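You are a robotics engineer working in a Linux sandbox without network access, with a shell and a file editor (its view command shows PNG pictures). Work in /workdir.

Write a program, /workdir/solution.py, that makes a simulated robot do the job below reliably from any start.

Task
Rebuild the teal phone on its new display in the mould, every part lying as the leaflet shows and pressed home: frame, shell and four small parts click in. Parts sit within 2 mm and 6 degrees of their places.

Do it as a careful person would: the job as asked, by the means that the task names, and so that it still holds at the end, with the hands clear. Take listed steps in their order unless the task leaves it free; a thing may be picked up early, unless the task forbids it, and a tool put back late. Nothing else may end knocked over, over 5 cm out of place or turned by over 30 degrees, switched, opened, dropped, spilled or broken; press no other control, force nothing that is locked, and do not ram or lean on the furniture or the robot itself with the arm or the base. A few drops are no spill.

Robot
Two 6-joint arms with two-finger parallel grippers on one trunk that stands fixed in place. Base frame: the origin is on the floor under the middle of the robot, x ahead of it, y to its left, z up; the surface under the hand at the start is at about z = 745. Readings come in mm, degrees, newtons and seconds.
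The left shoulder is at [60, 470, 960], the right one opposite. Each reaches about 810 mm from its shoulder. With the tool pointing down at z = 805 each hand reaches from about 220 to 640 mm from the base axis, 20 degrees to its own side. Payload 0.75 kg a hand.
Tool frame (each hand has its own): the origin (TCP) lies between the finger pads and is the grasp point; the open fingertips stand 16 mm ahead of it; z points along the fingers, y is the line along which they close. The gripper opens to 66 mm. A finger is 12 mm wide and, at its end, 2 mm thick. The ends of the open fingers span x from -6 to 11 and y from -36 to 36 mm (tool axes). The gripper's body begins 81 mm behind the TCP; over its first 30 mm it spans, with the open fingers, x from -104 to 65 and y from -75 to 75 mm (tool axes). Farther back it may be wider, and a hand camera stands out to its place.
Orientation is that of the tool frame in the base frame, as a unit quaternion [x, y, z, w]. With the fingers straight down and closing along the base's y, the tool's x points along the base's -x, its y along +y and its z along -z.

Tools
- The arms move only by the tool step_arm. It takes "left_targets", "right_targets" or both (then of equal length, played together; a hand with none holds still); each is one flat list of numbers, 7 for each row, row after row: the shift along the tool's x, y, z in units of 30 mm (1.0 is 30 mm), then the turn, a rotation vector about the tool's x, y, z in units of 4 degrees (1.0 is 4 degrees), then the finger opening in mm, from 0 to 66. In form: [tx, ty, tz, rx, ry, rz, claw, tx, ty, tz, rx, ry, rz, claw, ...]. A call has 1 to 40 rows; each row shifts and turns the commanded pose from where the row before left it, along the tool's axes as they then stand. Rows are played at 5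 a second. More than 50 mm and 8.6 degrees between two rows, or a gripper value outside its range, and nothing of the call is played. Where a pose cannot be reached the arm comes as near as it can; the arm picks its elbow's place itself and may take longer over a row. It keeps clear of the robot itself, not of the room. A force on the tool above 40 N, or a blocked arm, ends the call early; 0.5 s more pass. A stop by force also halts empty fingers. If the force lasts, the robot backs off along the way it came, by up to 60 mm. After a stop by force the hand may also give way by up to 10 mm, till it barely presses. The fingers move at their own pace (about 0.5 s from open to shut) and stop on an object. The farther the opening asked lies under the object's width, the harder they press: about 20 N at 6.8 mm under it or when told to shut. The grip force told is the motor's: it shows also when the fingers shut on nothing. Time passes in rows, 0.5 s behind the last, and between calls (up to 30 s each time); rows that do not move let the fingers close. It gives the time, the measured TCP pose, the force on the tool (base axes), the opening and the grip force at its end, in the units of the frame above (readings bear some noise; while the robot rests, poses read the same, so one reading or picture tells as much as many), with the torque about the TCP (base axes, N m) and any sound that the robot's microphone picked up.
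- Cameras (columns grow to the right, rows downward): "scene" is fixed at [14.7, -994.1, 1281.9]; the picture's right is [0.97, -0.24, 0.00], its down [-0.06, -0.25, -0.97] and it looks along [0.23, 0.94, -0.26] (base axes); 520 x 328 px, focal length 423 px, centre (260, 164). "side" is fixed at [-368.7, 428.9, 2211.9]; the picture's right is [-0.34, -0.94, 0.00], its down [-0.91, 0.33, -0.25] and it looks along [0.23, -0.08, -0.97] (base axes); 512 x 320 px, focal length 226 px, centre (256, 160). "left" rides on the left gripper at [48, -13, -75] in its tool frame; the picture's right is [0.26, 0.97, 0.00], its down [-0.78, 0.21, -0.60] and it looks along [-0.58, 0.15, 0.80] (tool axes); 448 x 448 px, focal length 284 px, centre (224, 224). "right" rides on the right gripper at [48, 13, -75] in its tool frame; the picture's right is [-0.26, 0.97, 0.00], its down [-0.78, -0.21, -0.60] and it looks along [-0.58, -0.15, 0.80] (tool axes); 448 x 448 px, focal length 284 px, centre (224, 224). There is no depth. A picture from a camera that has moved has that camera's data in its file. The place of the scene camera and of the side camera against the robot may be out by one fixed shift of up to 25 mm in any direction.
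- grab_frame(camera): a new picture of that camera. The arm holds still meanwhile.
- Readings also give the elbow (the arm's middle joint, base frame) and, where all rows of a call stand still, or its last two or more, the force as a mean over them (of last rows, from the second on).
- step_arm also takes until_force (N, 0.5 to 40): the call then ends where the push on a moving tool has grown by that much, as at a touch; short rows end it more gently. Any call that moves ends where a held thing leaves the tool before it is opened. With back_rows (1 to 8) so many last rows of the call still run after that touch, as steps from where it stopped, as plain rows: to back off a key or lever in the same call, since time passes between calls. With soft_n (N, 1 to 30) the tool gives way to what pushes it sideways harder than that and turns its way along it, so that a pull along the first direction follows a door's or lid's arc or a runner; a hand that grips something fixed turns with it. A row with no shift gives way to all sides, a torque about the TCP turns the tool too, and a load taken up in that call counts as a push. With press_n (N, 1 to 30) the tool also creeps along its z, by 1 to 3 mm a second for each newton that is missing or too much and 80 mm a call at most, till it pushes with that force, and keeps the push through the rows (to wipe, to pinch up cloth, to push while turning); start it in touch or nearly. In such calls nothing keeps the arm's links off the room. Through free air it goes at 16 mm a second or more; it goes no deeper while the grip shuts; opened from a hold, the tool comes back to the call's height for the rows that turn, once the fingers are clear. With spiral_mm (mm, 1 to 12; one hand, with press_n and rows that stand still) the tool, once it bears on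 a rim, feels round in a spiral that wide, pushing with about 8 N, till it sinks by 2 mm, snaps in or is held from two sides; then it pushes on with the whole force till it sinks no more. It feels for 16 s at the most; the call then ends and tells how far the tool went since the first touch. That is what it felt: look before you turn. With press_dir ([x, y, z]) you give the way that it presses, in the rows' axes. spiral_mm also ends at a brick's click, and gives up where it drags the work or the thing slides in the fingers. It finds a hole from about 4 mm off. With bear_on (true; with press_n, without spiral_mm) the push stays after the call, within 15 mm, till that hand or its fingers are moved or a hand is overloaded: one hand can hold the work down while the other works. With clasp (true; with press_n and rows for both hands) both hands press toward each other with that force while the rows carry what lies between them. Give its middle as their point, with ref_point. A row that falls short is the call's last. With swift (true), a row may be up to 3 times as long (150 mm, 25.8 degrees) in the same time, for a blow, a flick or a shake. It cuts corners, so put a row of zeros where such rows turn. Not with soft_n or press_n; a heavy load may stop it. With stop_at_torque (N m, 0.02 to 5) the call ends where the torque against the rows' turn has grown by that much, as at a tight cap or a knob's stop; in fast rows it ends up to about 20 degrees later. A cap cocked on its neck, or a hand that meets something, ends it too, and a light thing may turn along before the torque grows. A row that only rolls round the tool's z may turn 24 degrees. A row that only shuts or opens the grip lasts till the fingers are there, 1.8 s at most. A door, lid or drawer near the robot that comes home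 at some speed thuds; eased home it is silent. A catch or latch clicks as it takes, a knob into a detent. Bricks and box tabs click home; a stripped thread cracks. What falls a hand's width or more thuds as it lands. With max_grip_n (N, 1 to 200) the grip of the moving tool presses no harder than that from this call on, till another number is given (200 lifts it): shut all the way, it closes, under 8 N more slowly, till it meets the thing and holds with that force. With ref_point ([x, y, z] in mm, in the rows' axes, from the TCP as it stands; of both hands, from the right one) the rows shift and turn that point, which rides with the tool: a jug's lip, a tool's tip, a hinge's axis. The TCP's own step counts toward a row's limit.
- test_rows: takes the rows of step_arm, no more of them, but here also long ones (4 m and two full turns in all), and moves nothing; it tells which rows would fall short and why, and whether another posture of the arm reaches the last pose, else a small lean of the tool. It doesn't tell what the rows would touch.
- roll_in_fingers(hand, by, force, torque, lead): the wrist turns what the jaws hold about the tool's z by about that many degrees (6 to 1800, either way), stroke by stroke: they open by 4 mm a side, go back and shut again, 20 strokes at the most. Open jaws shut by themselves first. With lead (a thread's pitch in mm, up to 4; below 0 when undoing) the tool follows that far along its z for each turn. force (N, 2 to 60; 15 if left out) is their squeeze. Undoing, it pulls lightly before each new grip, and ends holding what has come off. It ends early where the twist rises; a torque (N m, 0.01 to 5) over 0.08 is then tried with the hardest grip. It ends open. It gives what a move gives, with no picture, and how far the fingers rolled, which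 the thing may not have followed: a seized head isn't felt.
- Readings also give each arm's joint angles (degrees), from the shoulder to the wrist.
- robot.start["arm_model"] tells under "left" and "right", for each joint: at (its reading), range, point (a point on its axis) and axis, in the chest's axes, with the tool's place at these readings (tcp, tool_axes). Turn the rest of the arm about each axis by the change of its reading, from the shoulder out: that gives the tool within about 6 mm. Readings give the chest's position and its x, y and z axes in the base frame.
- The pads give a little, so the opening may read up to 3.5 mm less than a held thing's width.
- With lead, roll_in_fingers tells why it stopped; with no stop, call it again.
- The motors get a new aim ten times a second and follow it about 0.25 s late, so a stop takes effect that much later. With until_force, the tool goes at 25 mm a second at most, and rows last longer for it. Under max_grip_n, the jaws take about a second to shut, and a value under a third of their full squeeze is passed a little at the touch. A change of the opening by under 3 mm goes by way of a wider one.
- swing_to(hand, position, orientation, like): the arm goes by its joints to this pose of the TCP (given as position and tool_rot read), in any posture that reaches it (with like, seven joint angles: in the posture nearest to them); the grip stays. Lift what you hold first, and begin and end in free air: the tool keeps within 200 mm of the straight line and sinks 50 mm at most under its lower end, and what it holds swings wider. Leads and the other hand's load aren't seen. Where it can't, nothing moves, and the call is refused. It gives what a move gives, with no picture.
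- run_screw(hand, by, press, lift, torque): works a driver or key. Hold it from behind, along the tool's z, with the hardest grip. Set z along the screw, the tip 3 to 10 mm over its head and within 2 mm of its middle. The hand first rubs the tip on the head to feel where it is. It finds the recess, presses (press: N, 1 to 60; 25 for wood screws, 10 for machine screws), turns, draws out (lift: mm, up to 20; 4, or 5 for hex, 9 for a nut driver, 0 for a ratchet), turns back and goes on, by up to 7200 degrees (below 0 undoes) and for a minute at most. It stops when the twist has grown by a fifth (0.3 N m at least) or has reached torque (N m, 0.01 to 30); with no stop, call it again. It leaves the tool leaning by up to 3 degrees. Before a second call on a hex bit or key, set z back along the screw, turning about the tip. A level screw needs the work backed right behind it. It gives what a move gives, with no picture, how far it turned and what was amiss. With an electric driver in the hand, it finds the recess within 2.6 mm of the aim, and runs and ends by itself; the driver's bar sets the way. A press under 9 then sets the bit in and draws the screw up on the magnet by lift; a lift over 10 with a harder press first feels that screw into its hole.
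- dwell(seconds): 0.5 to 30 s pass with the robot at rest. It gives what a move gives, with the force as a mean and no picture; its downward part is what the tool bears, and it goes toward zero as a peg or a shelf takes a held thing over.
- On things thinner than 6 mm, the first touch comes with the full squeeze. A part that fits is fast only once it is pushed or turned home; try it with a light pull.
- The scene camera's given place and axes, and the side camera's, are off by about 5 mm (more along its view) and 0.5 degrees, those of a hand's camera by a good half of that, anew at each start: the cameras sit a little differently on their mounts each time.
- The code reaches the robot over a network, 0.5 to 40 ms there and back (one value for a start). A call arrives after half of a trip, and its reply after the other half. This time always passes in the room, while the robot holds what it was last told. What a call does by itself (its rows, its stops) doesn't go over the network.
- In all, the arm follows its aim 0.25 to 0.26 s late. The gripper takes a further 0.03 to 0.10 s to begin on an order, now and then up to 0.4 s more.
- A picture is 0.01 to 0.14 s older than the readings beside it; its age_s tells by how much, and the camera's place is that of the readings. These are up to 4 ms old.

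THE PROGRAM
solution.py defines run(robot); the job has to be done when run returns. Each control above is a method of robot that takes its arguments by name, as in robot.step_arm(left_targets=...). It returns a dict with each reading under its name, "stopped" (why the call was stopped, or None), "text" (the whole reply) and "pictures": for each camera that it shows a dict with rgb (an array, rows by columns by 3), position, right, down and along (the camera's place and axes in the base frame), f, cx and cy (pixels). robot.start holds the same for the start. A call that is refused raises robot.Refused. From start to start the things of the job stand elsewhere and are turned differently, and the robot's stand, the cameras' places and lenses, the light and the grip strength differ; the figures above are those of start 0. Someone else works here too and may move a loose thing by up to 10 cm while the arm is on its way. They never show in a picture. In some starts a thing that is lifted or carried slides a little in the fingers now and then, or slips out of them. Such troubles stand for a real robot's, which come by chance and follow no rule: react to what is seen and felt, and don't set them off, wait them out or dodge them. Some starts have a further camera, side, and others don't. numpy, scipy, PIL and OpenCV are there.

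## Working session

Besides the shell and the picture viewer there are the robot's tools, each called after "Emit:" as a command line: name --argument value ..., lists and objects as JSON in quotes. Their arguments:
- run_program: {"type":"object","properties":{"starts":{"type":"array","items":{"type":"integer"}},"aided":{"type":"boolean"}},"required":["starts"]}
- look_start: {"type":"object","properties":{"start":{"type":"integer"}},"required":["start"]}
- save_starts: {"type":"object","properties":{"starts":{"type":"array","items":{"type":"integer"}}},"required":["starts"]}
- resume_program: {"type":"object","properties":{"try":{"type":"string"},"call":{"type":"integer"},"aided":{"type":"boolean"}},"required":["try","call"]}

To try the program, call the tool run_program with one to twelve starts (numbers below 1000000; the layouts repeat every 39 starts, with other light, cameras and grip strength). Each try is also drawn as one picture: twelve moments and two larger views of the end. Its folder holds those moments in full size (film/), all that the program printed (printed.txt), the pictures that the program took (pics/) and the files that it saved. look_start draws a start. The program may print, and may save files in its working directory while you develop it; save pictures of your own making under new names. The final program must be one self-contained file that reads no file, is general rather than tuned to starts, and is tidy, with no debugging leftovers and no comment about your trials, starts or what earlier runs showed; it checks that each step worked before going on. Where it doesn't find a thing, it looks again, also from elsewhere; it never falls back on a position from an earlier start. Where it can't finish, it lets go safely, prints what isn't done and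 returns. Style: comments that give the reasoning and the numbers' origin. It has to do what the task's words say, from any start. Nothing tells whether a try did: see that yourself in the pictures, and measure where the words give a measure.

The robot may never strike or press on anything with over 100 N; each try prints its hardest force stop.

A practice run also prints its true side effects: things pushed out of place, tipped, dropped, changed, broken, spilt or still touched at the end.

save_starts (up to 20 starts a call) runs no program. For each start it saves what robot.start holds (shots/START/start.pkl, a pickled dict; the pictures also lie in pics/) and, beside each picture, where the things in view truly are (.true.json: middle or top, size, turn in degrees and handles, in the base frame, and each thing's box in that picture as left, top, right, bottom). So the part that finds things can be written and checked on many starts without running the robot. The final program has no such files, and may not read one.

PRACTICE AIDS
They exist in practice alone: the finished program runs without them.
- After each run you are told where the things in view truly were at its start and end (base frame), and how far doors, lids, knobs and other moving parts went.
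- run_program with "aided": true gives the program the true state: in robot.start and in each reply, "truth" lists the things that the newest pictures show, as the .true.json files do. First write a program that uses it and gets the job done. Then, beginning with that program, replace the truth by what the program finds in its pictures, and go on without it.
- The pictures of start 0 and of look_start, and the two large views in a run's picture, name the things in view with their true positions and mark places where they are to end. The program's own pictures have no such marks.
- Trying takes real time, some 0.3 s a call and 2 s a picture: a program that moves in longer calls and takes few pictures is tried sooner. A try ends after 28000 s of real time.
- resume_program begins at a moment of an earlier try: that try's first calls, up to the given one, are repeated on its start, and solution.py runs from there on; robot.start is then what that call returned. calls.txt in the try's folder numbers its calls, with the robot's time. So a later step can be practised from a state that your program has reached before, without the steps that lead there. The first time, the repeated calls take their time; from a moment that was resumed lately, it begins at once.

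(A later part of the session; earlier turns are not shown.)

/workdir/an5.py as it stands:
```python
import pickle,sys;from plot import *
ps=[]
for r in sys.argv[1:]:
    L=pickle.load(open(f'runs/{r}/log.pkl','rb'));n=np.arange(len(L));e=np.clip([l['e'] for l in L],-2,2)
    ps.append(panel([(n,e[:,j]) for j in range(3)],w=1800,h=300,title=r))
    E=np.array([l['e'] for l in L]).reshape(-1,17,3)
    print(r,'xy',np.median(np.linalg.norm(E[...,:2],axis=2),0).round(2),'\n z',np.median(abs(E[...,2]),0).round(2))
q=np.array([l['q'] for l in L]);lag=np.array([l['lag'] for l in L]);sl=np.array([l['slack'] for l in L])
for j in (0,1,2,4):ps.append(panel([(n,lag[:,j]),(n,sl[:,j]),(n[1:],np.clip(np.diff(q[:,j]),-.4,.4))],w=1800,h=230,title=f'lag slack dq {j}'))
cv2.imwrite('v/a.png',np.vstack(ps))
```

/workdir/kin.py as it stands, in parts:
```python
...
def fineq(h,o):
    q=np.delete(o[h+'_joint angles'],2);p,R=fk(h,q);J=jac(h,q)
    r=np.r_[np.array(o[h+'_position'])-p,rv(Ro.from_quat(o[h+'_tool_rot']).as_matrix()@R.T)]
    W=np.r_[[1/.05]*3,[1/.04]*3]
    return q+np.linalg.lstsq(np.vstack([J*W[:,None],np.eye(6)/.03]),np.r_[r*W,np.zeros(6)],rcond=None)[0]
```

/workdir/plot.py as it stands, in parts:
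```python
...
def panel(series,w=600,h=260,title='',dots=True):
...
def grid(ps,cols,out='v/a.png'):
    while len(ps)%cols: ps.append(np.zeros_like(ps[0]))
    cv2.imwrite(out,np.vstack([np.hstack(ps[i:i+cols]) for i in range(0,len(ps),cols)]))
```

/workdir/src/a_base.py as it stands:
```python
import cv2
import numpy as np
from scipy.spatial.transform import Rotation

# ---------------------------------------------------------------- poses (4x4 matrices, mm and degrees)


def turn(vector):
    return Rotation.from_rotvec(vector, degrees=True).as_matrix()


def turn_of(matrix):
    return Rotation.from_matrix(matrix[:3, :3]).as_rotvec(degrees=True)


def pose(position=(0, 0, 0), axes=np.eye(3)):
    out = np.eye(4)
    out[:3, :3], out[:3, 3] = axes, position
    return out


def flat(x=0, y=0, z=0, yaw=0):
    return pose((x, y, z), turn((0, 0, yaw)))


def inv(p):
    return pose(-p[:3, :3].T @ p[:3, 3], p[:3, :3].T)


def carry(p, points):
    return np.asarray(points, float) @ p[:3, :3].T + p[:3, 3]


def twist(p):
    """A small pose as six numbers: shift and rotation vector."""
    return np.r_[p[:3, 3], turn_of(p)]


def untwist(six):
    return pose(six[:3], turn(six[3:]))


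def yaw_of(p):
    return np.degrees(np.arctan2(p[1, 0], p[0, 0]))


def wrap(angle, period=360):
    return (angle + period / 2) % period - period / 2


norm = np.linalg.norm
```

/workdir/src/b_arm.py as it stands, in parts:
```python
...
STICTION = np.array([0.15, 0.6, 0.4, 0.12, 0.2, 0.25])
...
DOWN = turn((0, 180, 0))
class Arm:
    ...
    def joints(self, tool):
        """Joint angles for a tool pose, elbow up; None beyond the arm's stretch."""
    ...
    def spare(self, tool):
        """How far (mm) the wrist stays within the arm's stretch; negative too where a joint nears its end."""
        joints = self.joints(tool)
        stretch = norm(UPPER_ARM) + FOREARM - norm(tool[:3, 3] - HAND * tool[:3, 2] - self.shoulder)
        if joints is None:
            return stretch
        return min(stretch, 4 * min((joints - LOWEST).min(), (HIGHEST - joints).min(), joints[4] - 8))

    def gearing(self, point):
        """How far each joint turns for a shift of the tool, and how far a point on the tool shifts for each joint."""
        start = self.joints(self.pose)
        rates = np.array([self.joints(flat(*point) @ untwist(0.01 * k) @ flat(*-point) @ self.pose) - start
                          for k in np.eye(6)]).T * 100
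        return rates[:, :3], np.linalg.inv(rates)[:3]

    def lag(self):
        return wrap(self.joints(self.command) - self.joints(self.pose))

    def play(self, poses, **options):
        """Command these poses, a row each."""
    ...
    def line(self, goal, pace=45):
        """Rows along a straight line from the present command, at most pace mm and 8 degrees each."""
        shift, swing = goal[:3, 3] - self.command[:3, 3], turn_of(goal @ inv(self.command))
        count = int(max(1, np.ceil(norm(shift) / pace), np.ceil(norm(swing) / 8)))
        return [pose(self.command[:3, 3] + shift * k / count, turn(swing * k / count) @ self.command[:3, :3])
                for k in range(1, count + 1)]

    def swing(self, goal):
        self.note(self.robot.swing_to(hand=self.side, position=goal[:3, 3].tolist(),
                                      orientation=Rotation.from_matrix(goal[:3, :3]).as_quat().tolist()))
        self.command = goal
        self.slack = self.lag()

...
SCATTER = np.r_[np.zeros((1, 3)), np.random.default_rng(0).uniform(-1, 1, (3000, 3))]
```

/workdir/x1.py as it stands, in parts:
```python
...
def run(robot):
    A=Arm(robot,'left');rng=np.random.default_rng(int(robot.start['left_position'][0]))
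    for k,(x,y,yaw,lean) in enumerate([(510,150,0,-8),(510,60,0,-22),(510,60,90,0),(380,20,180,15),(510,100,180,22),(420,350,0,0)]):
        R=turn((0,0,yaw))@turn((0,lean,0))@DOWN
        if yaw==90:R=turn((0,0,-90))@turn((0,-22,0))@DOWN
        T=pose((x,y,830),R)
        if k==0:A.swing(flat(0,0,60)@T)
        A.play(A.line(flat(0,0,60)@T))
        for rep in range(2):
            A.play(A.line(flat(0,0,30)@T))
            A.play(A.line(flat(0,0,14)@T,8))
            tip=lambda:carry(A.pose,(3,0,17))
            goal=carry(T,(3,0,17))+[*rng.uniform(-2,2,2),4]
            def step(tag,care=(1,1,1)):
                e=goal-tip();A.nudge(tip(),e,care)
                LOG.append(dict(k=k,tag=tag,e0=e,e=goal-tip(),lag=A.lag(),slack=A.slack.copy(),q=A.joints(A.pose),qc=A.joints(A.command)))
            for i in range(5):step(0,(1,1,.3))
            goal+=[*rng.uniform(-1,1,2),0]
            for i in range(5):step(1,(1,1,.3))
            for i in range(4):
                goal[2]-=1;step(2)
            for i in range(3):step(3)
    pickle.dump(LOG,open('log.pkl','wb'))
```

Emit:
run_program --starts '[12,31]'

```text
start 12: the program crashed; ended at 163 s after 200 calls; force stops 0; side effects: none; picture: runs/011_start12/film.png
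truly, at the start (base frame, mm): small display middle [391.0, 335.0, 759.0], turned -68.0 degrees; main board middle [612.0, -63.0, 759.0], turned -88.0 degrees; slim battery middle [616.0, -193.0, 760.0], turned -88.0 degrees; mid frame middle [475.0, 368.0, 760.0], turned -68.0 degrees; teal phone shell middle [559.0, 401.0, 762.0], turned -68.0 degrees; panel rest middle [475.0, 368.0, 751.0], turned -68.0 degrees; display mould middle [510.0, 105.0, 758.0], turned -90.0 degrees; red phone middle [650.0, -675.0, 785.0], turned -90.0 degrees; yellow phone middle [650.0, -765.0, 785.0], turned -90.0 degrees
truly, at the end (base frame, mm): small display middle [391.0, 335.0, 759.0], turned -68.0 degrees; main board middle [612.0, -63.0, 759.0], turned -88.0 degrees; slim battery middle [616.0, -193.0, 760.0], turned -88.0 degrees; mid frame middle [475.0, 368.0, 760.0], turned -68.0 degrees; teal phone shell middle [559.0, 401.0, 762.0], turned -68.0 degrees; display mould middle [510.0, 105.0, 758.0], turned -90.0 degrees; panel rest middle [475.0, 368.0, 751.0], turned -68.0 degrees; module rest middle [558.0, -137.0, 751.0], turned -88.0 degrees; phone leaflet middle [806.0, 71.0, 878.0], turned -92.0 degrees; red phone middle [650.0, -675.0, 785.0], turned -90.0 degrees; yellow phone middle [650.0, -765.0, 785.0], turned -90.0 degrees
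Traceback (most recent call last):
  File "solution.py", line 174, in run
    for i in range(5):step(0,(1,1,.3))
                      ~~~~^^^^^^^^^^^^
  File "solution.py", line 172, in step
    e=goal-tip();A.nudge(tip(),e,care)
                 ~~~~~~~^^^^^^^^^^^^^^
  File "solution.py", line 152, in nudge
    self.play(rows)
    ~~~~~~~~~^^^^^^
  File "solution.py", line 116, in play
    self.note(self.robot.step_arm(**{self.side + '_targets': [float(x) for x in rows]}, **options))
              ~~~~~~~~~~~~~~~~~~~^^^^^^^^^^^^^^^^^^^^^^^^^^^^^^^^^^^^^^^^^^^^^^^^^^^^^^^^^^^^^^^^^
Refused: row 1 steps farther than a row can; nothing moved

start 31: the program crashed; ended at 158 s after 200 calls; force stops 0; side effects: none; picture: runs/011_start31/film.png
truly, at the start (base frame, mm): small display middle [468.0, 397.0, 759.0], turned -115.0 degrees; main board middle [620.0, -91.0, 759.0], turned -109.0 degrees; slim battery middle [578.0, -214.0, 760.0], turned -109.0 degrees; mid frame middle [549.0, 359.0, 760.0], turned -115.0 degrees; teal phone shell middle [631.0, 321.0, 762.0], turned -115.0 degrees; red phone middle [650.0, -675.0, 785.0], turned -90.0 degrees; yellow phone middle [650.0, -765.0, 785.0], turned -90.0 degrees; display mould middle [510.0, 105.0, 758.0], turned -90.0 degrees
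truly, at the end (base frame, mm): small display middle [468.0, 397.0, 759.0], turned -115.0 degrees; main board middle [620.0, -91.0, 759.0], turned -109.0 degrees; slim battery middle [578.0, -214.0, 760.0], turned -109.0 degrees; mid frame middle [549.0, 359.0, 760.0], turned -115.0 degrees; teal phone shell middle [631.0, 321.0, 762.0], turned -115.0 degrees; display mould middle [510.0, 105.0, 758.0], turned -90.0 degrees; panel rest middle [549.0, 359.0, 751.0], turned -115.0 degrees; module rest middle [544.0, -142.0, 751.0], turned -109.0 degrees; phone leaflet middle [815.0, -10.0, 878.0], turned -87.0 degrees; red phone middle [650.0, -675.0, 785.0], turned -90.0 degrees; yellow phone middle [650.0, -765.0, 785.0], turned -90.0 degrees
Traceback (most recent call last):
  File "solution.py", line 174, in run
    for i in range(5):step(0,(1,1,.3))
                      ~~~~^^^^^^^^^^^^
  File "solution.py", line 172, in step
    e=goal-tip();A.nudge(tip(),e,care)
                 ~~~~~~~^^^^^^^^^^^^^^
  File "solution.py", line 152, in nudge
    self.play(rows)
    ~~~~~~~~~^^^^^^
  File "solution.py", line 116, in play
    self.note(self.robot.step_arm(**{self.side + '_targets': [float(x) for x in rows]}, **options))
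              ~~~~~~~~~~~~~~~~~~~^^^^^^^^^^^^^^^^^^^^^^^^^^^^^^^^^^^^^^^^^^^^^^^^^^^^^^^^^^^^^^^^^
Refused: row 1 steps farther than a row can; nothing moved
```

```bash
cd /workdir && python3 - <<'E'
s=open('src/b_arm.py').read()
a=s.index("        shift, swing = goal");b=s.index("    def swing")
s=s[:a]+'''        start = self.command
        roll = self.joints(goal)[5] - self.joints(start)[5]  # the way round that keeps the last joint in its range
        shift, tilt = goal[:3, 3] - start[:3, 3], turn_of(goal @ flat(yaw=-roll) @ inv(start))
        count = int(max(1, np.ceil(norm(shift) / pace), np.ceil(norm(tilt + roll * start[:3, 2]) / 7)))
        return [pose(start[:3, 3] + shift * k, turn(tilt * k) @ start[:3, :3] @ turn((0, 0, roll * k)))
                for k in np.arange(1, count + 1) / count]

'''+s[b:]
open('src/b_arm.py','w').write(s)
s=open('x1.py').read()
s=s.replace("    pickle.dump","        pickle.dump")
open('x1.py','w').write(s)
E
cat src/a_base.py src/b_arm.py x1.py > solution.py
```

```text
(no output)
```

Emit:
run_program --starts '[12,31]'

```text
start 12: the program ran to its end; ended at 196 s after 235 calls; force stops 0; side effects: none; picture: runs/012_start12/film.png
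truly, at the start (base frame, mm): small display middle [391.0, 335.0, 759.0], turned -68.0 degrees; main board middle [612.0, -63.0, 759.0], turned -88.0 degrees; slim battery middle [616.0, -193.0, 760.0], turned -88.0 degrees; mid frame middle [475.0, 368.0, 760.0], turned -68.0 degrees; teal phone shell middle [559.0, 401.0, 762.0], turned -68.0 degrees; panel rest middle [475.0, 368.0, 751.0], turned -68.0 degrees; display mould middle [510.0, 105.0, 758.0], turned -90.0 degrees; red phone middle [650.0, -675.0, 785.0], turned -90.0 degrees; yellow phone middle [650.0, -765.0, 785.0], turned -90.0 degrees
truly, at the end (base frame, mm): small display middle [391.0, 335.0, 759.0], turned -68.0 degrees; main board middle [612.0, -63.0, 759.0], turned -88.0 degrees; slim battery middle [616.0, -193.0, 760.0], turned -88.0 degrees; mid frame middle [475.0, 368.0, 760.0], turned -68.0 degrees; teal phone shell middle [559.0, 401.0, 762.0], turned -68.0 degrees; panel rest middle [475.0, 368.0, 751.0], turned -68.0 degrees; display mould middle [510.0, 105.0, 758.0], turned -90.0 degrees; red phone middle [650.0, -675.0, 785.0], turned -90.0 degrees; yellow phone middle [650.0, -765.0, 785.0], turned -90.0 degrees

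start 31: the program ran to its end; ended at 191 s after 235 calls; force stops 0; side effects: none; picture: runs/012_start31/film.png
truly, at the start (base frame, mm): small display middle [468.0, 397.0, 759.0], turned -115.0 degrees; main board middle [620.0, -91.0, 759.0], turned -109.0 degrees; slim battery middle [578.0, -214.0, 760.0], turned -109.0 degrees; mid frame middle [549.0, 359.0, 760.0], turned -115.0 degrees; teal phone shell middle [631.0, 321.0, 762.0], turned -115.0 degrees; red phone middle [650.0, -675.0, 785.0], turned -90.0 degrees; yellow phone middle [650.0, -765.0, 785.0], turned -90.0 degrees; display mould middle [510.0, 105.0, 758.0], turned -90.0 degrees
truly, at the end (base frame, mm): small display middle [468.0, 397.0, 759.0], turned -115.0 degrees; main board middle [620.0, -91.0, 759.0], turned -109.0 degrees; slim battery middle [578.0, -214.0, 760.0], turned -109.0 degrees; mid frame middle [549.0, 359.0, 760.0], turned -115.0 degrees; teal phone shell middle [631.0, 321.0, 762.0], turned -115.0 degrees; panel rest middle [549.0, 359.0, 751.0], turned -115.0 degrees; display mould middle [510.0, 105.0, 758.0], turned -90.0 degrees; red phone middle [650.0, -675.0, 785.0], turned -90.0 degrees; yellow phone middle [650.0, -765.0, 785.0], turned -90.0 degrees
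```

```bash
cd /workdir && python3 an5.py 012_start12 012_start31
```

```text
012_start12 xy [0.99 0.63 0.53 0.52 0.41 0.36 0.55 0.41 0.56 0.6  0.61 0.54 0.69 0.77
 0.52 0.63 0.54] 
 z [0.83 0.75 0.94 0.5  0.32 0.39 0.31 0.35 0.33 0.2  1.01 0.67 0.71 0.88
 0.65 0.82 0.71]
012_start31 xy [1.12 0.87 0.49 0.59 0.52 0.99 0.54 0.5  0.57 0.57 0.83 0.65 0.69 0.58
 0.81 0.7  0.47] 
 z [1.08 0.49 0.39 0.77 0.87 0.81 0.8  0.64 0.71 0.62 0.54 0.37 0.49 0.48
 0.78 0.55 0.5 ]
```

View /workdir/v/a.png

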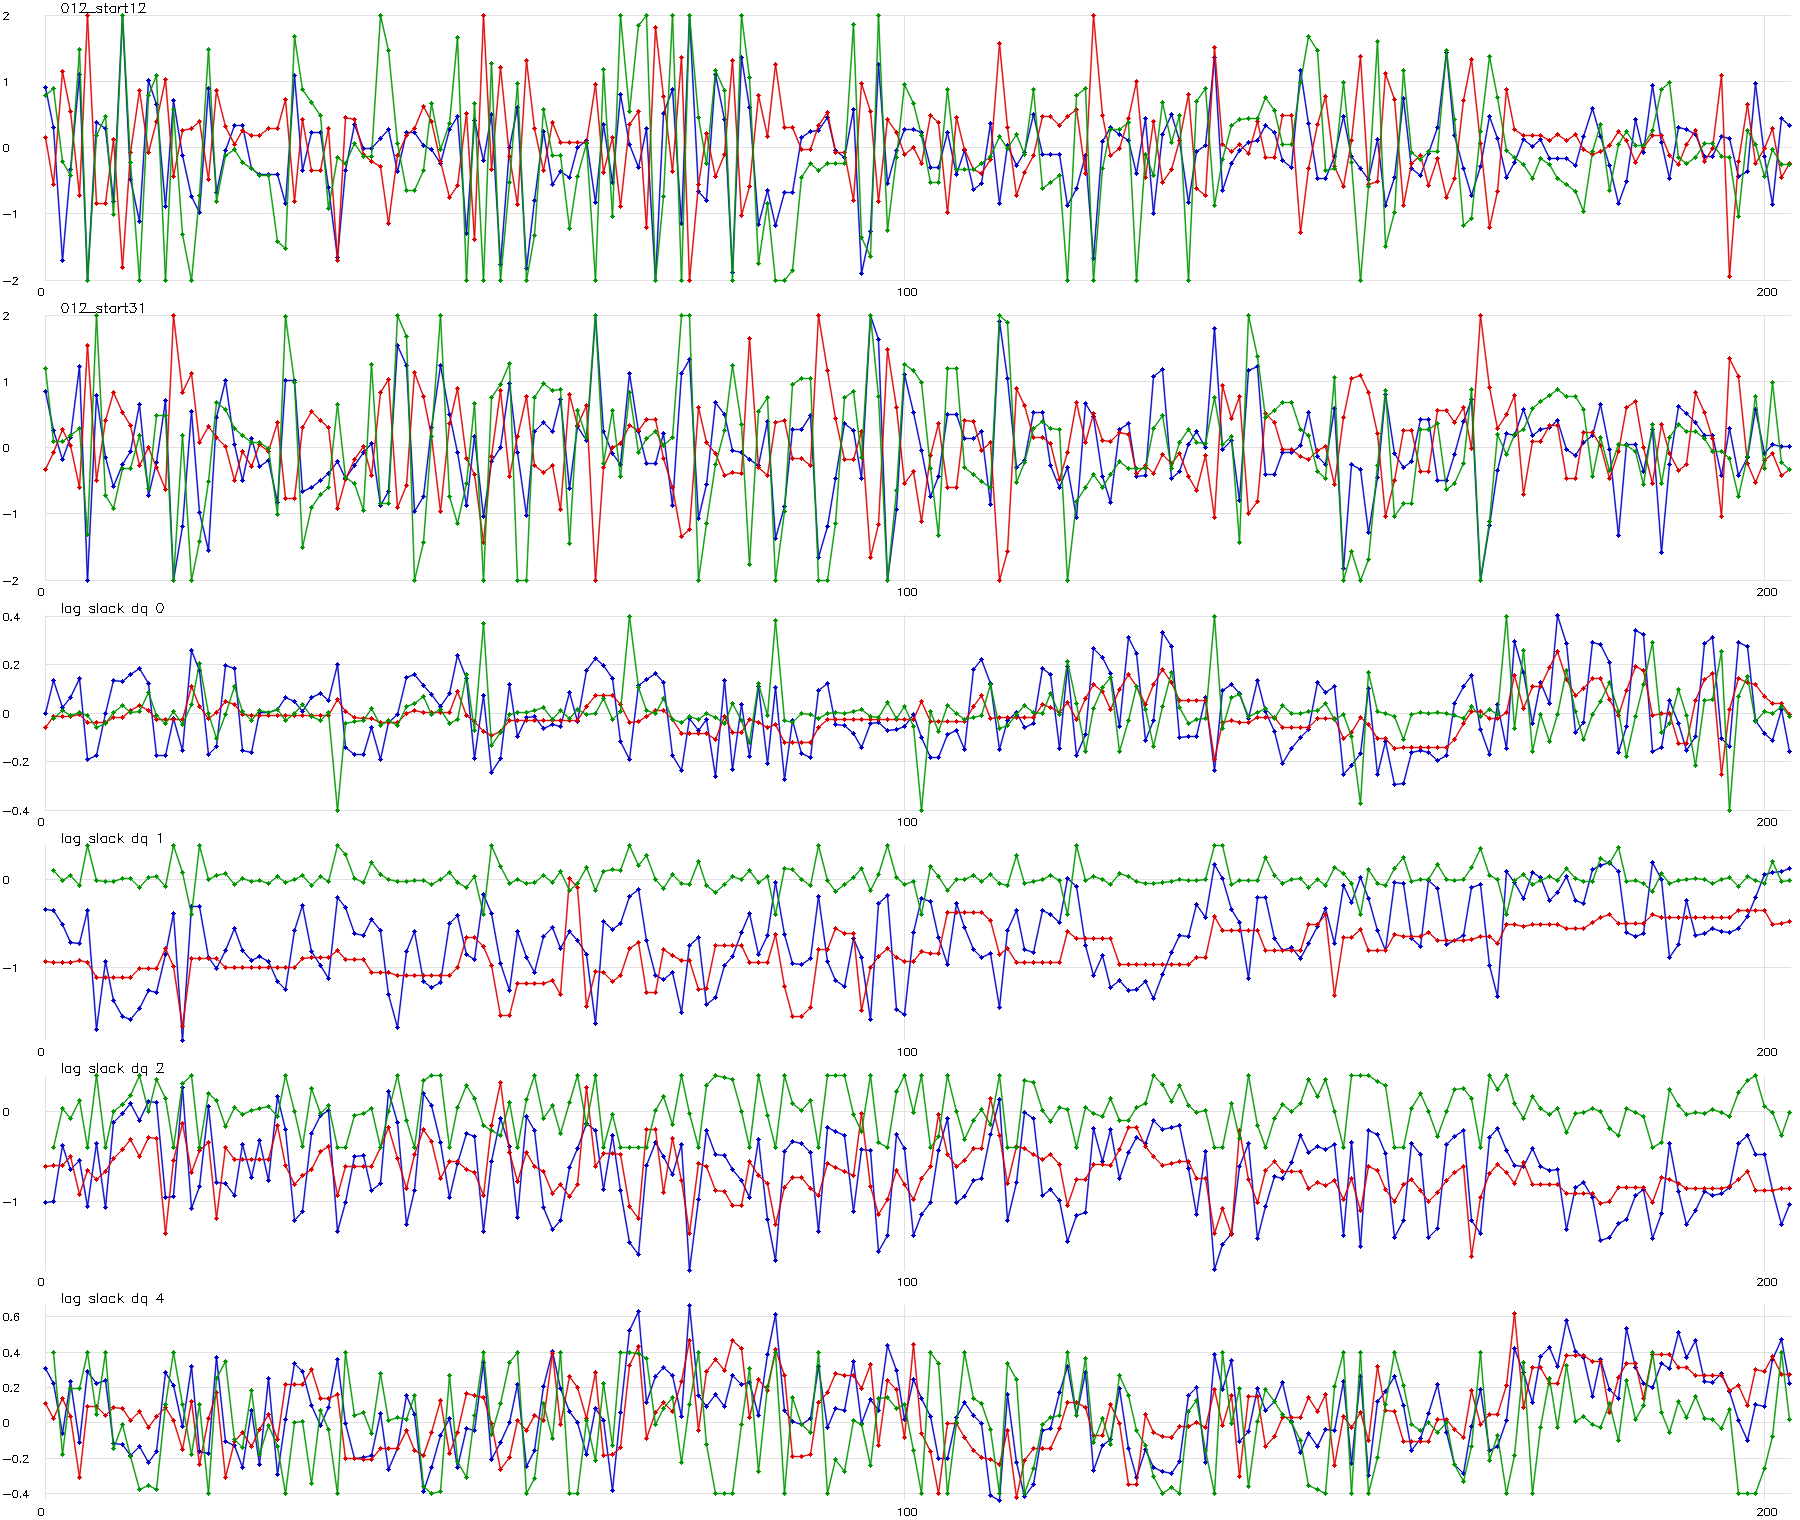

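```bash
cd /workdir && python3 - <<'E'
from kin import *
np.set_printoptions(suppress=True,precision=2,linewidth=160)
L=[e for e in pickle.load(open('runs/010_start12/log.pkl','rb')) if 'qc' in e]
q=np.array([fineq('left',e['o']) for e in L])
for i in list(range(52,76))+list(range(92,106))+list(range(114,140))+list(range(154,194)):
    e=L[i];print(i,e['cp'][:2],round(e['qc'][5],1),e['o']['left_position'],((q[i]-q[i-1])*100).round().astype(int),e['o']['left_contact_force'])
E
```

```text
52 [471.25 366.  ] 40.7 [468.5, 366.5, 794.8] [-1 -1  2  0  1  0] [0.0, 0.0, 1.0]
53 [471. 366.] 40.7 [468.5, 366.5, 794.7] [ 0  1  0  0 -1  0] [1.3, -0.1, 0.4]
54 [470.75 366.  ] 40.7 [467.6, 366.5, 794.3] [ 3  0 10  1  4  1] [2.9, -1.2, 1.2]
55 [470.5 366. ] 40.7 [467.3, 366.6, 794.2] [ 0 -2  7  0 -2  0] [2.4, -0.3, 1.0]
56 [470.25 366.  ] 40.8 [467.2, 366.6, 794.1] [0 1 1 0 0 0] [2.9, -0.8, 1.0]
57 [470. 366.] 40.8 [467.1, 366.6, 794.0] [0 1 1 0 0 0] [2.2, -1.1, 0.9]
58 [469.75 366.  ] 40.8 [467.1, 366.7, 794.0] [-1  0  0  0  0  0] [3.0, -0.8, 0.6]
59 [469.5 366. ] 40.8 [466.9, 366.8, 793.5] [-1  4  5  0 -6  0] [3.7, -0.8, 0.7]
60 [469.25 366.  ] 40.8 [466.1, 367.0, 792.9] [ 0  1 14  1 -7  0] [3.5, -1.6, 0.2]
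61 [469. 366.] 40.8 [466.0, 367.0, 792.9] [ 0 -1  1  0  1  0] [4.5, -0.3, 0.3]
62 [468.75 366.  ] 40.8 [464.7, 367.6, 792.4] [-2 -4 21 -2  1  0] [3.5, -1.4, -0.1]
63 [468.5 366. ] 40.9 [464.6, 367.6, 792.3] [ 0 -2  7  0 -9  0] [4.6, -0.8, 0.5]
64 [468.25 366.  ] 40.9 [464.5, 367.6, 792.3] [ 0 -2  3  0 -1  0] [4.6, -0.8, -1.3]
65 [468. 366.] 40.9 [464.4, 367.6, 792.3] [ 0 -1  1  0  1  0] [3.8, -0.5, -0.6]
66 [467.75 366.  ] 40.9 [463.9, 367.7, 791.9] [ 1  1  7 -1 -1  7] [4.4, -0.5, 0.0]
67 [467.5 366. ] 40.9 [463.8, 367.7, 791.9] [ 0 -1  1  0  1  0] [4.8, -1.3, -0.2]
68 [467.25 366.  ] 40.9 [463.7, 367.7, 791.9] [ 0 -1  1  0  1  0] [4.5, -1.6, 0.1]
69 [467. 366.] 40.9 [463.7, 367.7, 791.8] [ 0  1  0  0 -1  0] [3.2, -0.9, -1.3]
70 [466.75 366.  ] 40.9 [463.6, 367.7, 791.8] [ 0 -2  4  0 -3  0] [3.3, -0.6, -0.8]
71 [466.5 366. ] 41.0 [463.2, 367.7, 791.4] [  1   0  10   0 -10   0] [4.7, -1.1, -0.4]
72 [466.25 366.  ] 41.0 [463.1, 367.8, 791.4] [-1 -1  2  0  1  0] [5.0, -1.5, -1.0]
73 [466. 366.] 41.0 [463.0, 367.8, 791.4] [ 0 -1  1  0  1  0] [4.0, -1.1, -0.1]
74 [466.25 366.  ] 41.0 [462.9, 367.8, 791.4] [ 0 -2  4  0 -5  0] [2.6, -1.4, -0.8]
75 [466.5 366. ] 41.0 [462.9, 367.8, 791.4] [ 0 -1  3  0 -3  0] [2.8, -0.9, 0.3]
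92 [470.   366.75] 40.7 [464.1, 367.6, 792.1] [ 0  0  0 -1 -3  0] [-2.5, -0.2, -0.7]
93 [470. 367.] 40.6 [464.1, 367.4, 792.2] [ 2 -1  0  1  0  1] [-2.6, 0.4, -0.8]
94 [470.   367.25] 40.6 [464.2, 367.4, 792.3] [ 0 -1 -1  0  0  0] [-2.2, 0.0, -1.4]
95 [470.  367.5] 40.6 [464.3, 367.4, 792.3] [ 0  3 -7  0  9  0] [-2.0, -0.5, 0.5]
96 [470.   367.75] 40.5 [464.4, 367.4, 792.4] [-1 -1 -1  2  0  3] [-1.6, 0.5, -0.8]
97 [470. 368.] 40.5 [464.9, 368.5, 792.4] [-14   1  -3  -5  -1 -14] [-1.5, 0.2, -1.3]
98 [470.   368.25] 40.5 [464.9, 368.6, 792.5] [-1 -2  0  0  1  0] [-0.5, 0.2, -1.7]
99 [470.  368.5] 40.4 [465.0, 368.6, 792.5] [ 0  1 -1  0 -1  0] [0.1, 0.2, -0.7]
100 [470.   368.75] 40.4 [465.0, 368.6, 792.6] [ 0 -1  0  0  1  0] [-0.9, 0.1, -0.8]
101 [470. 369.] 40.4 [465.1, 369.5, 792.6] [-14  -1   2   3   0 -19] [-1.0, 0.0, 0.2]
102 [470.   369.25] 40.3 [465.1, 369.6, 792.6] [-1  0  0  0  0  0] [-1.0, 0.4, -0.4]
103 [470.  369.5] 40.3 [465.2, 369.6, 792.6] [ 0  1 -1  0 -1  0] [-1.1, -0.3, -0.9]
104 [470.   369.75] 40.2 [465.2, 369.6, 792.6] [0 0 0 0 0 0] [-0.3, 0.4, 0.1]
105 [470. 370.] 40.2 [465.2, 369.6, 792.7] [ 0 -1  0  0  1  0] [-0.7, 0.1, -0.1]
114 [470.   367.75] 40.5 [465.5, 369.6, 792.8] [0 0 0 0 0 0] [-0.5, 0.2, 0.3]
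115 [470.  367.5] 40.6 [465.5, 369.6, 792.8] [ 1  0  0 -2  0 -3] [-0.7, -0.1, -0.2]
116 [470.   367.25] 40.6 [465.5, 369.6, 792.8] [0 0 0 0 0 0] [-0.1, -0.8, 0.0]
117 [470. 367.] 40.6 [465.5, 369.6, 792.8] [0 0 0 0 0 0] [0.9, 0.1, 0.0]
118 [470.   366.75] 40.7 [465.4, 368.9, 792.7] [ 9  2 -1  2 -1 13] [0.3, 0.2, 0.1]
119 [470.  366.5] 40.7 [465.4, 368.9, 792.7] [0 0 0 0 0 0] [1.5, -0.1, -0.7]
120 [470.   366.25] 40.7 [465.4, 368.9, 792.7] [0 0 0 0 0 0] [0.2, 0.2, 0.1]
121 [470. 366.] 40.8 [465.4, 368.9, 792.7] [0 0 0 0 0 0] [0.6, 0.2, 0.7]
122 [470.   365.75] 40.8 [465.1, 368.0, 793.0] [13 -5  1  1  3 11] [-1.6, 2.2, -0.1]
123 [470.  365.5] 40.8 [465.2, 367.9, 793.0] [ 1  1 -2  0 -1  0] [-2.9, 0.7, -0.4]
124 [470.   365.25] 40.9 [465.3, 367.9, 793.1] [ 1 -1 -1 -2  0 -3] [-2.3, 0.7, -0.4]
125 [470. 365.] 40.9 [465.3, 367.9, 793.1] [0 0 0 0 0 0] [-1.9, 0.5, 0.5]
126 [470.   364.75] 40.9 [465.4, 367.8, 793.2] [ 1 -1 -1  0  0  0] [-2.0, 1.5, -0.6]
127 [470.  364.5] 41.0 [465.5, 367.1, 793.0] [ 8  4 -3  1 -5 13] [-4.2, 0.9, -0.5]
128 [470.   364.25] 41.0 [465.5, 367.0, 793.0] [ 1  2 -3  1  3  0] [-2.8, 0.9, 0.4]
129 [470. 364.] 41.1 [465.6, 367.0, 793.1] [ 0 -1 -1  0  0  0] [-3.0, 0.5, 0.0]
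130 [470.   363.75] 41.1 [465.7, 367.0, 793.1] [ 1  3 -6 -2  7 -3] [-2.2, 1.2, 0.8]
131 [470.  363.5] 41.1 [465.6, 366.3, 793.4] [ 9 -4 -1  2  2 13] [-2.9, 1.8, -0.8]
132 [470.   363.25] 41.2 [465.7, 366.2, 793.4] [ 1  1 -2  0 -1  0] [-4.0, 0.2, -0.3]
133 [470. 363.] 41.2 [465.5, 365.6, 793.1] [ 9  4  0 -1 -2 10] [-1.5, 0.0, 0.3]
134 [470.   362.75] 41.2 [465.5, 365.6, 793.2] [ 0  0 -3  0  4  0] [-1.5, 0.8, -0.1]
135 [470.  362.5] 41.3 [465.3, 365.1, 793.2] [ 8  0  1 -1  1 10] [-3.8, 1.3, -1.3]
136 [470.   362.25] 41.3 [465.4, 365.0, 793.3] [ 1 -1 -1  0  0  0] [-4.1, 2.0, -0.9]
137 [470. 362.] 41.3 [465.5, 365.0, 793.4] [ 0 -1 -1  0  0  0] [-3.5, 1.3, -0.7]
138 [470.   362.25] 41.3 [465.6, 364.9, 793.4] [ 2  1 -1 -2 -1 -3] [-2.6, 1.8, 0.3]
139 [470.  362.5] 41.3 [465.6, 364.9, 793.5] [ 0 -1  0  0  1  0] [-1.2, 0.7, 0.3]
154 [470. 366.] 40.8 [465.8, 365.4, 793.3] [-1  0  0  2  0 -1] [-0.4, -0.4, 0.3]
155 [470. 366.] 40.5 [465.8, 365.6, 793.5] [-2 -3  1 -1  2 -1] [0.1, 0.9, -0.4]
156 [470. 366.] 40.2 [465.9, 366.2, 793.4] [-12   1   0  13   0 -80] [0.3, 0.0, -0.7]
157 [470. 366.] 39.9 [465.9, 366.2, 793.4] [0 0 0 0 0 0] [-0.1, -1.7, -0.2]
158 [470. 366.] 39.6 [465.8, 366.0, 793.4] [ -1   0  -1  11   2 -69] [1.0, -0.6, -0.4]
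159 [470. 366.] 39.3 [465.7, 366.0, 793.4] [ 0 -1  1  0  1  0] [0.1, -0.4, -0.7]
160 [470. 366.] 39.0 [465.9, 366.7, 793.4] [  1   0   2 -33  -2 -11] [1.4, -0.3, -0.6]
161 [470. 366.] 38.7 [465.8, 366.5, 793.4] [ -1   0  -1  11   2 -69] [0.4, -1.3, 0.3]
162 [470. 366.] 38.4 [465.8, 366.5, 793.4] [-2  0  0  6  0 -2] [0.3, -0.9, -0.3]
163 [470. 366.] 38.1 [465.6, 366.3, 793.4] [ -1  -1   1  14   1 -69] [1.0, -0.4, 0.4]
164 [470. 366.] 37.8 [465.6, 366.3, 793.3] [ 0  1  0  0 -1  0] [0.1, -0.7, -1.3]
165 [470. 366.] 37.5 [465.5, 366.1, 793.3] [  0  -1   1  10  -1 -62] [-1.4, -0.5, 0.5]
166 [470. 366.] 37.2 [465.6, 366.1, 793.4] [-1  1 -4  2  6  3] [-2.6, -0.1, 0.0]
167 [470. 366.] 36.9 [465.8, 366.7, 793.4] [  2   0   0 -31   0 -11] [-1.3, 0.4, -0.1]
168 [470. 366.] 36.6 [465.8, 366.6, 793.4] [ -2   0   0   9   0 -58] [0.6, -1.0, -1.1]
169 [470. 366.] 36.3 [465.7, 366.5, 793.4] [  1   0   0   2   3 -10] [0.8, -1.1, 0.0]
170 [470. 366.] 36.0 [465.3, 366.6, 792.4] [ -7  -1  28  19 -46 -73] [4.5, -1.3, -0.9]
171 [470. 366.] 35.7 [465.4, 367.2, 792.3] [  2   2   0 -33   4  11] [-2.7, 0.7, -0.4]
172 [470. 366.] 35.4 [465.4, 366.9, 792.4] [  0   1  -4  11   4 -62] [-2.4, 0.1, -0.4]
173 [470. 366.] 35.1 [465.4, 366.9, 792.4] [0 0 0 0 0 0] [-0.9, 1.0, -0.4]
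174 [470. 366.] 35.1 [465.5, 366.9, 792.4] [ 0  1 -1  0 -1  0] [-1.1, 0.9, -0.5]
175 [470. 366.] 35.4 [465.5, 366.9, 792.4] [0 0 0 0 0 0] [-1.6, 0.3, 0.9]
176 [470. 366.] 35.7 [465.4, 366.8, 792.5] [ 1  0 -2  3  7  3] [-2.7, 1.4, 0.1]
177 [470. 366.] 36.0 [465.4, 366.8, 792.5] [ 0  0  1  0 -1  7] [-3.3, 0.2, 0.3]
178 [470. 366.] 36.3 [464.9, 367.0, 792.7] [-3 -2 -3  9 23 53] [-2.5, 0.1, -1.0]
179 [470. 366.] 36.6 [465.0, 367.0, 792.8] [ 1 -1 -1 -2  0  7] [-2.4, 0.1, -1.9]
180 [470. 366.] 36.9 [465.8, 366.4, 792.6] [  0   4  -2  12 -25   1] [2.8, -1.2, -0.4]
181 [470. 366.] 37.2 [465.4, 366.5, 792.6] [ 1  0  0 -2 12 60] [0.2, -0.5, -0.8]
182 [470. 366.] 37.5 [465.4, 366.5, 792.6] [0 0 0 0 0 0] [0.1, 0.0, -0.7]
183 [470. 366.] 37.8 [465.8, 367.2, 792.9] [ -1  -6   7 -30 -15 117] [0.8, 0.2, -0.8]
184 [470. 366.] 38.1 [465.5, 366.8, 792.9] [ -1   0  -2  22   8 -19] [3.1, -1.3, -1.0]
185 [470. 366.] 38.4 [465.5, 366.8, 792.8] [ 0  1  0  0 -1  0] [3.5, -1.1, 0.1]
186 [470. 366.] 38.7 [465.3, 366.9, 792.8] [ 0 -1  2 -2  4 66] [-2.9, 1.9, -0.4]
187 [470. 366.] 39.0 [465.3, 366.9, 792.9] [ 0  0 -3  0  7  0] [-1.6, 1.3, 0.2]
188 [470. 366.] 39.3 [465.7, 366.6, 792.9] [ -2  -1   3  10 -20  64] [2.1, -0.8, 0.0]
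189 [470. 366.] 39.6 [465.7, 366.6, 792.9] [0 0 0 0 0 0] [2.6, -0.8, 0.7]
190 [470. 366.] 39.9 [465.6, 366.6, 792.9] [ 0 -2  4 -1 -5 60] [0.0, 0.2, -0.1]
191 [470. 366.] 40.2 [465.6, 366.7, 792.9] [-1  1 -3  0  6  0] [0.0, -0.6, 0.1]
192 [470. 366.] 40.5 [465.7, 367.1, 792.9] [-6  0  0  1  0 51] [-0.3, 0.2, -0.1]
193 [470. 366.] 40.8 [465.6, 366.9, 792.8] [ 2  2 -1  3  2 11] [-3.9, 0.9, 1.0]
```

```bash
cd /workdir && cat > x1.py <<'E'
import pickle
LOG=[]
def mpc(A,point,shift,care,bs,gain,trick,lim):
    turns, shifts = A.gearing(point)
    B=STICTION*bs
    lead = np.clip(A.lag() - A.slack,-B,B)
    best = np.zeros(3)
    for spread in (lim, 1.2, 0.3):
        steps = np.clip(best + spread * SCATTER,-lim,lim)
        leads = lead + steps @ turns.T
        held = np.clip(leads, -B, B)
        miss = ((leads - held) @ shifts.T - shift*gain) * care
        cost = (miss ** 2).sum(1) + 0.004 * ((held / STICTION) ** 2).sum(1) + 0.004 * (steps ** 2).sum(1)
        best = steps[np.argmin(cost)]
    A.play(A.line(flat(*best)@A.command,1.2))
def integ(A,point,e,mem,K,boost,ff):
    r=point-A.shoulder;r[2]=0;r/=norm(r);M=np.array([r,[-r[1],r[0],0],[0,0,1]])
    el=M@e;st=np.clip(K*(el-[0,0,ff]),-2.5,2.5);st[2]+=ff
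    if boost:
        last=mem.get('p');moved=M@(point-last) if last is not None else np.zeros(3)
        for j,(tol,b) in enumerate(((.25,.6),(.25,.7),(.4,1.5))):
            if abs(el[j])>tol and moved[j]*np.sign(el[j])<.12:st[j]=np.sign(el[j])*max(abs(st[j]),b)
    mem['p']=point
    A.play(A.line(flat(*M.T@st)@A.command,1.2))
def run(robot):
    A=Arm(robot,'left');rng=np.random.default_rng(int(robot.start['left_position'][0]))
    for k,(x,y,yaw,lean) in enumerate([(510,150,0,-12),(510,60,180,30),(380,20,180,15)]):
        R=turn((0,0,yaw))@turn((0,lean,0))@DOWN
        T=pose((x,y,815),R)
        if k==0:A.swing(flat(0,0,60)@T)
        A.play(A.line(flat(0,0,60)@T));print(A.spare(T))
        for var in range(4):
            A.play(A.line(flat(0,0,30)@T))
            A.play(A.line(flat(0,0,14)@T,6))
            tip=lambda:carry(A.pose,(3,0,17))
            goal=carry(T,(3,0,17))+[*rng.uniform(-2,2,2),0];goal[2]=tip()[2]-3
            mem={}
            def step(tag,care=(1,1,1),ff=0):
                e=goal-tip()
                if var==0:integ(A,tip(),e,mem,.6,False,ff)
                if var==1:integ(A,tip(),e,mem,.6,True,ff)
                if var==2:mpc(A,tip(),e,care,.7,.7,0,3)
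                if var==3:mpc(A,tip(),e,care,.5,.8,0,2)
                LOG.append(dict(k=k,var=var,tag=tag,e0=e,e=goal-tip(),lag=A.lag(),slack=A.slack.copy(),q=A.joints(A.pose),qc=A.joints(A.command)))
            for i in range(7):step(0,(1,1,.5))
            goal+=[*rng.uniform(-1,1,2),0]
            for i in range(6):step(1,(1,1,.5))
            for i in range(6):
                goal[2]-=.7;step(2,ff=-.7)
            for i in range(3):step(3)
        pickle.dump(LOG,open('log.pkl','wb'))
E
cat src/a_base.py src/b_arm.py x1.py > solution.py
cat > an5.py <<'E'
import pickle,sys,glob;from plot import *
np.set_printoptions(suppress=True,precision=2,linewidth=200)
ps=[];L=sum([pickle.load(open(f,'rb')) for f in sorted(glob.glob(f'runs/{sys.argv[1]}_*/log.pkl'))],[])
for var in range(1+max(l['var'] for l in L)):
    E=np.array([l['e'] for l in L if l['var']==var]).reshape(-1,22,3);n=np.arange(22);xy=np.linalg.norm(E[...,:2],axis=2)
    print(var,'xy',np.median(xy,0).round(1),np.sqrt((xy[:,13:]**2).mean()).round(2),'\n   z',np.median(abs(E[...,2]),0).round(1),np.sqrt((E[:,13:,2]**2).mean()).round(2))
    ps+=[panel([(n,np.minimum(a,2.5)) for a in xy],w=800,h=330,title=f'xy {var}'),panel([(n,np.clip(a,-3,3)) for a in E[...,2]],w=800,h=330,title=f'z {var}')]
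grid(ps,2)
E
```

```text
(no output)
```

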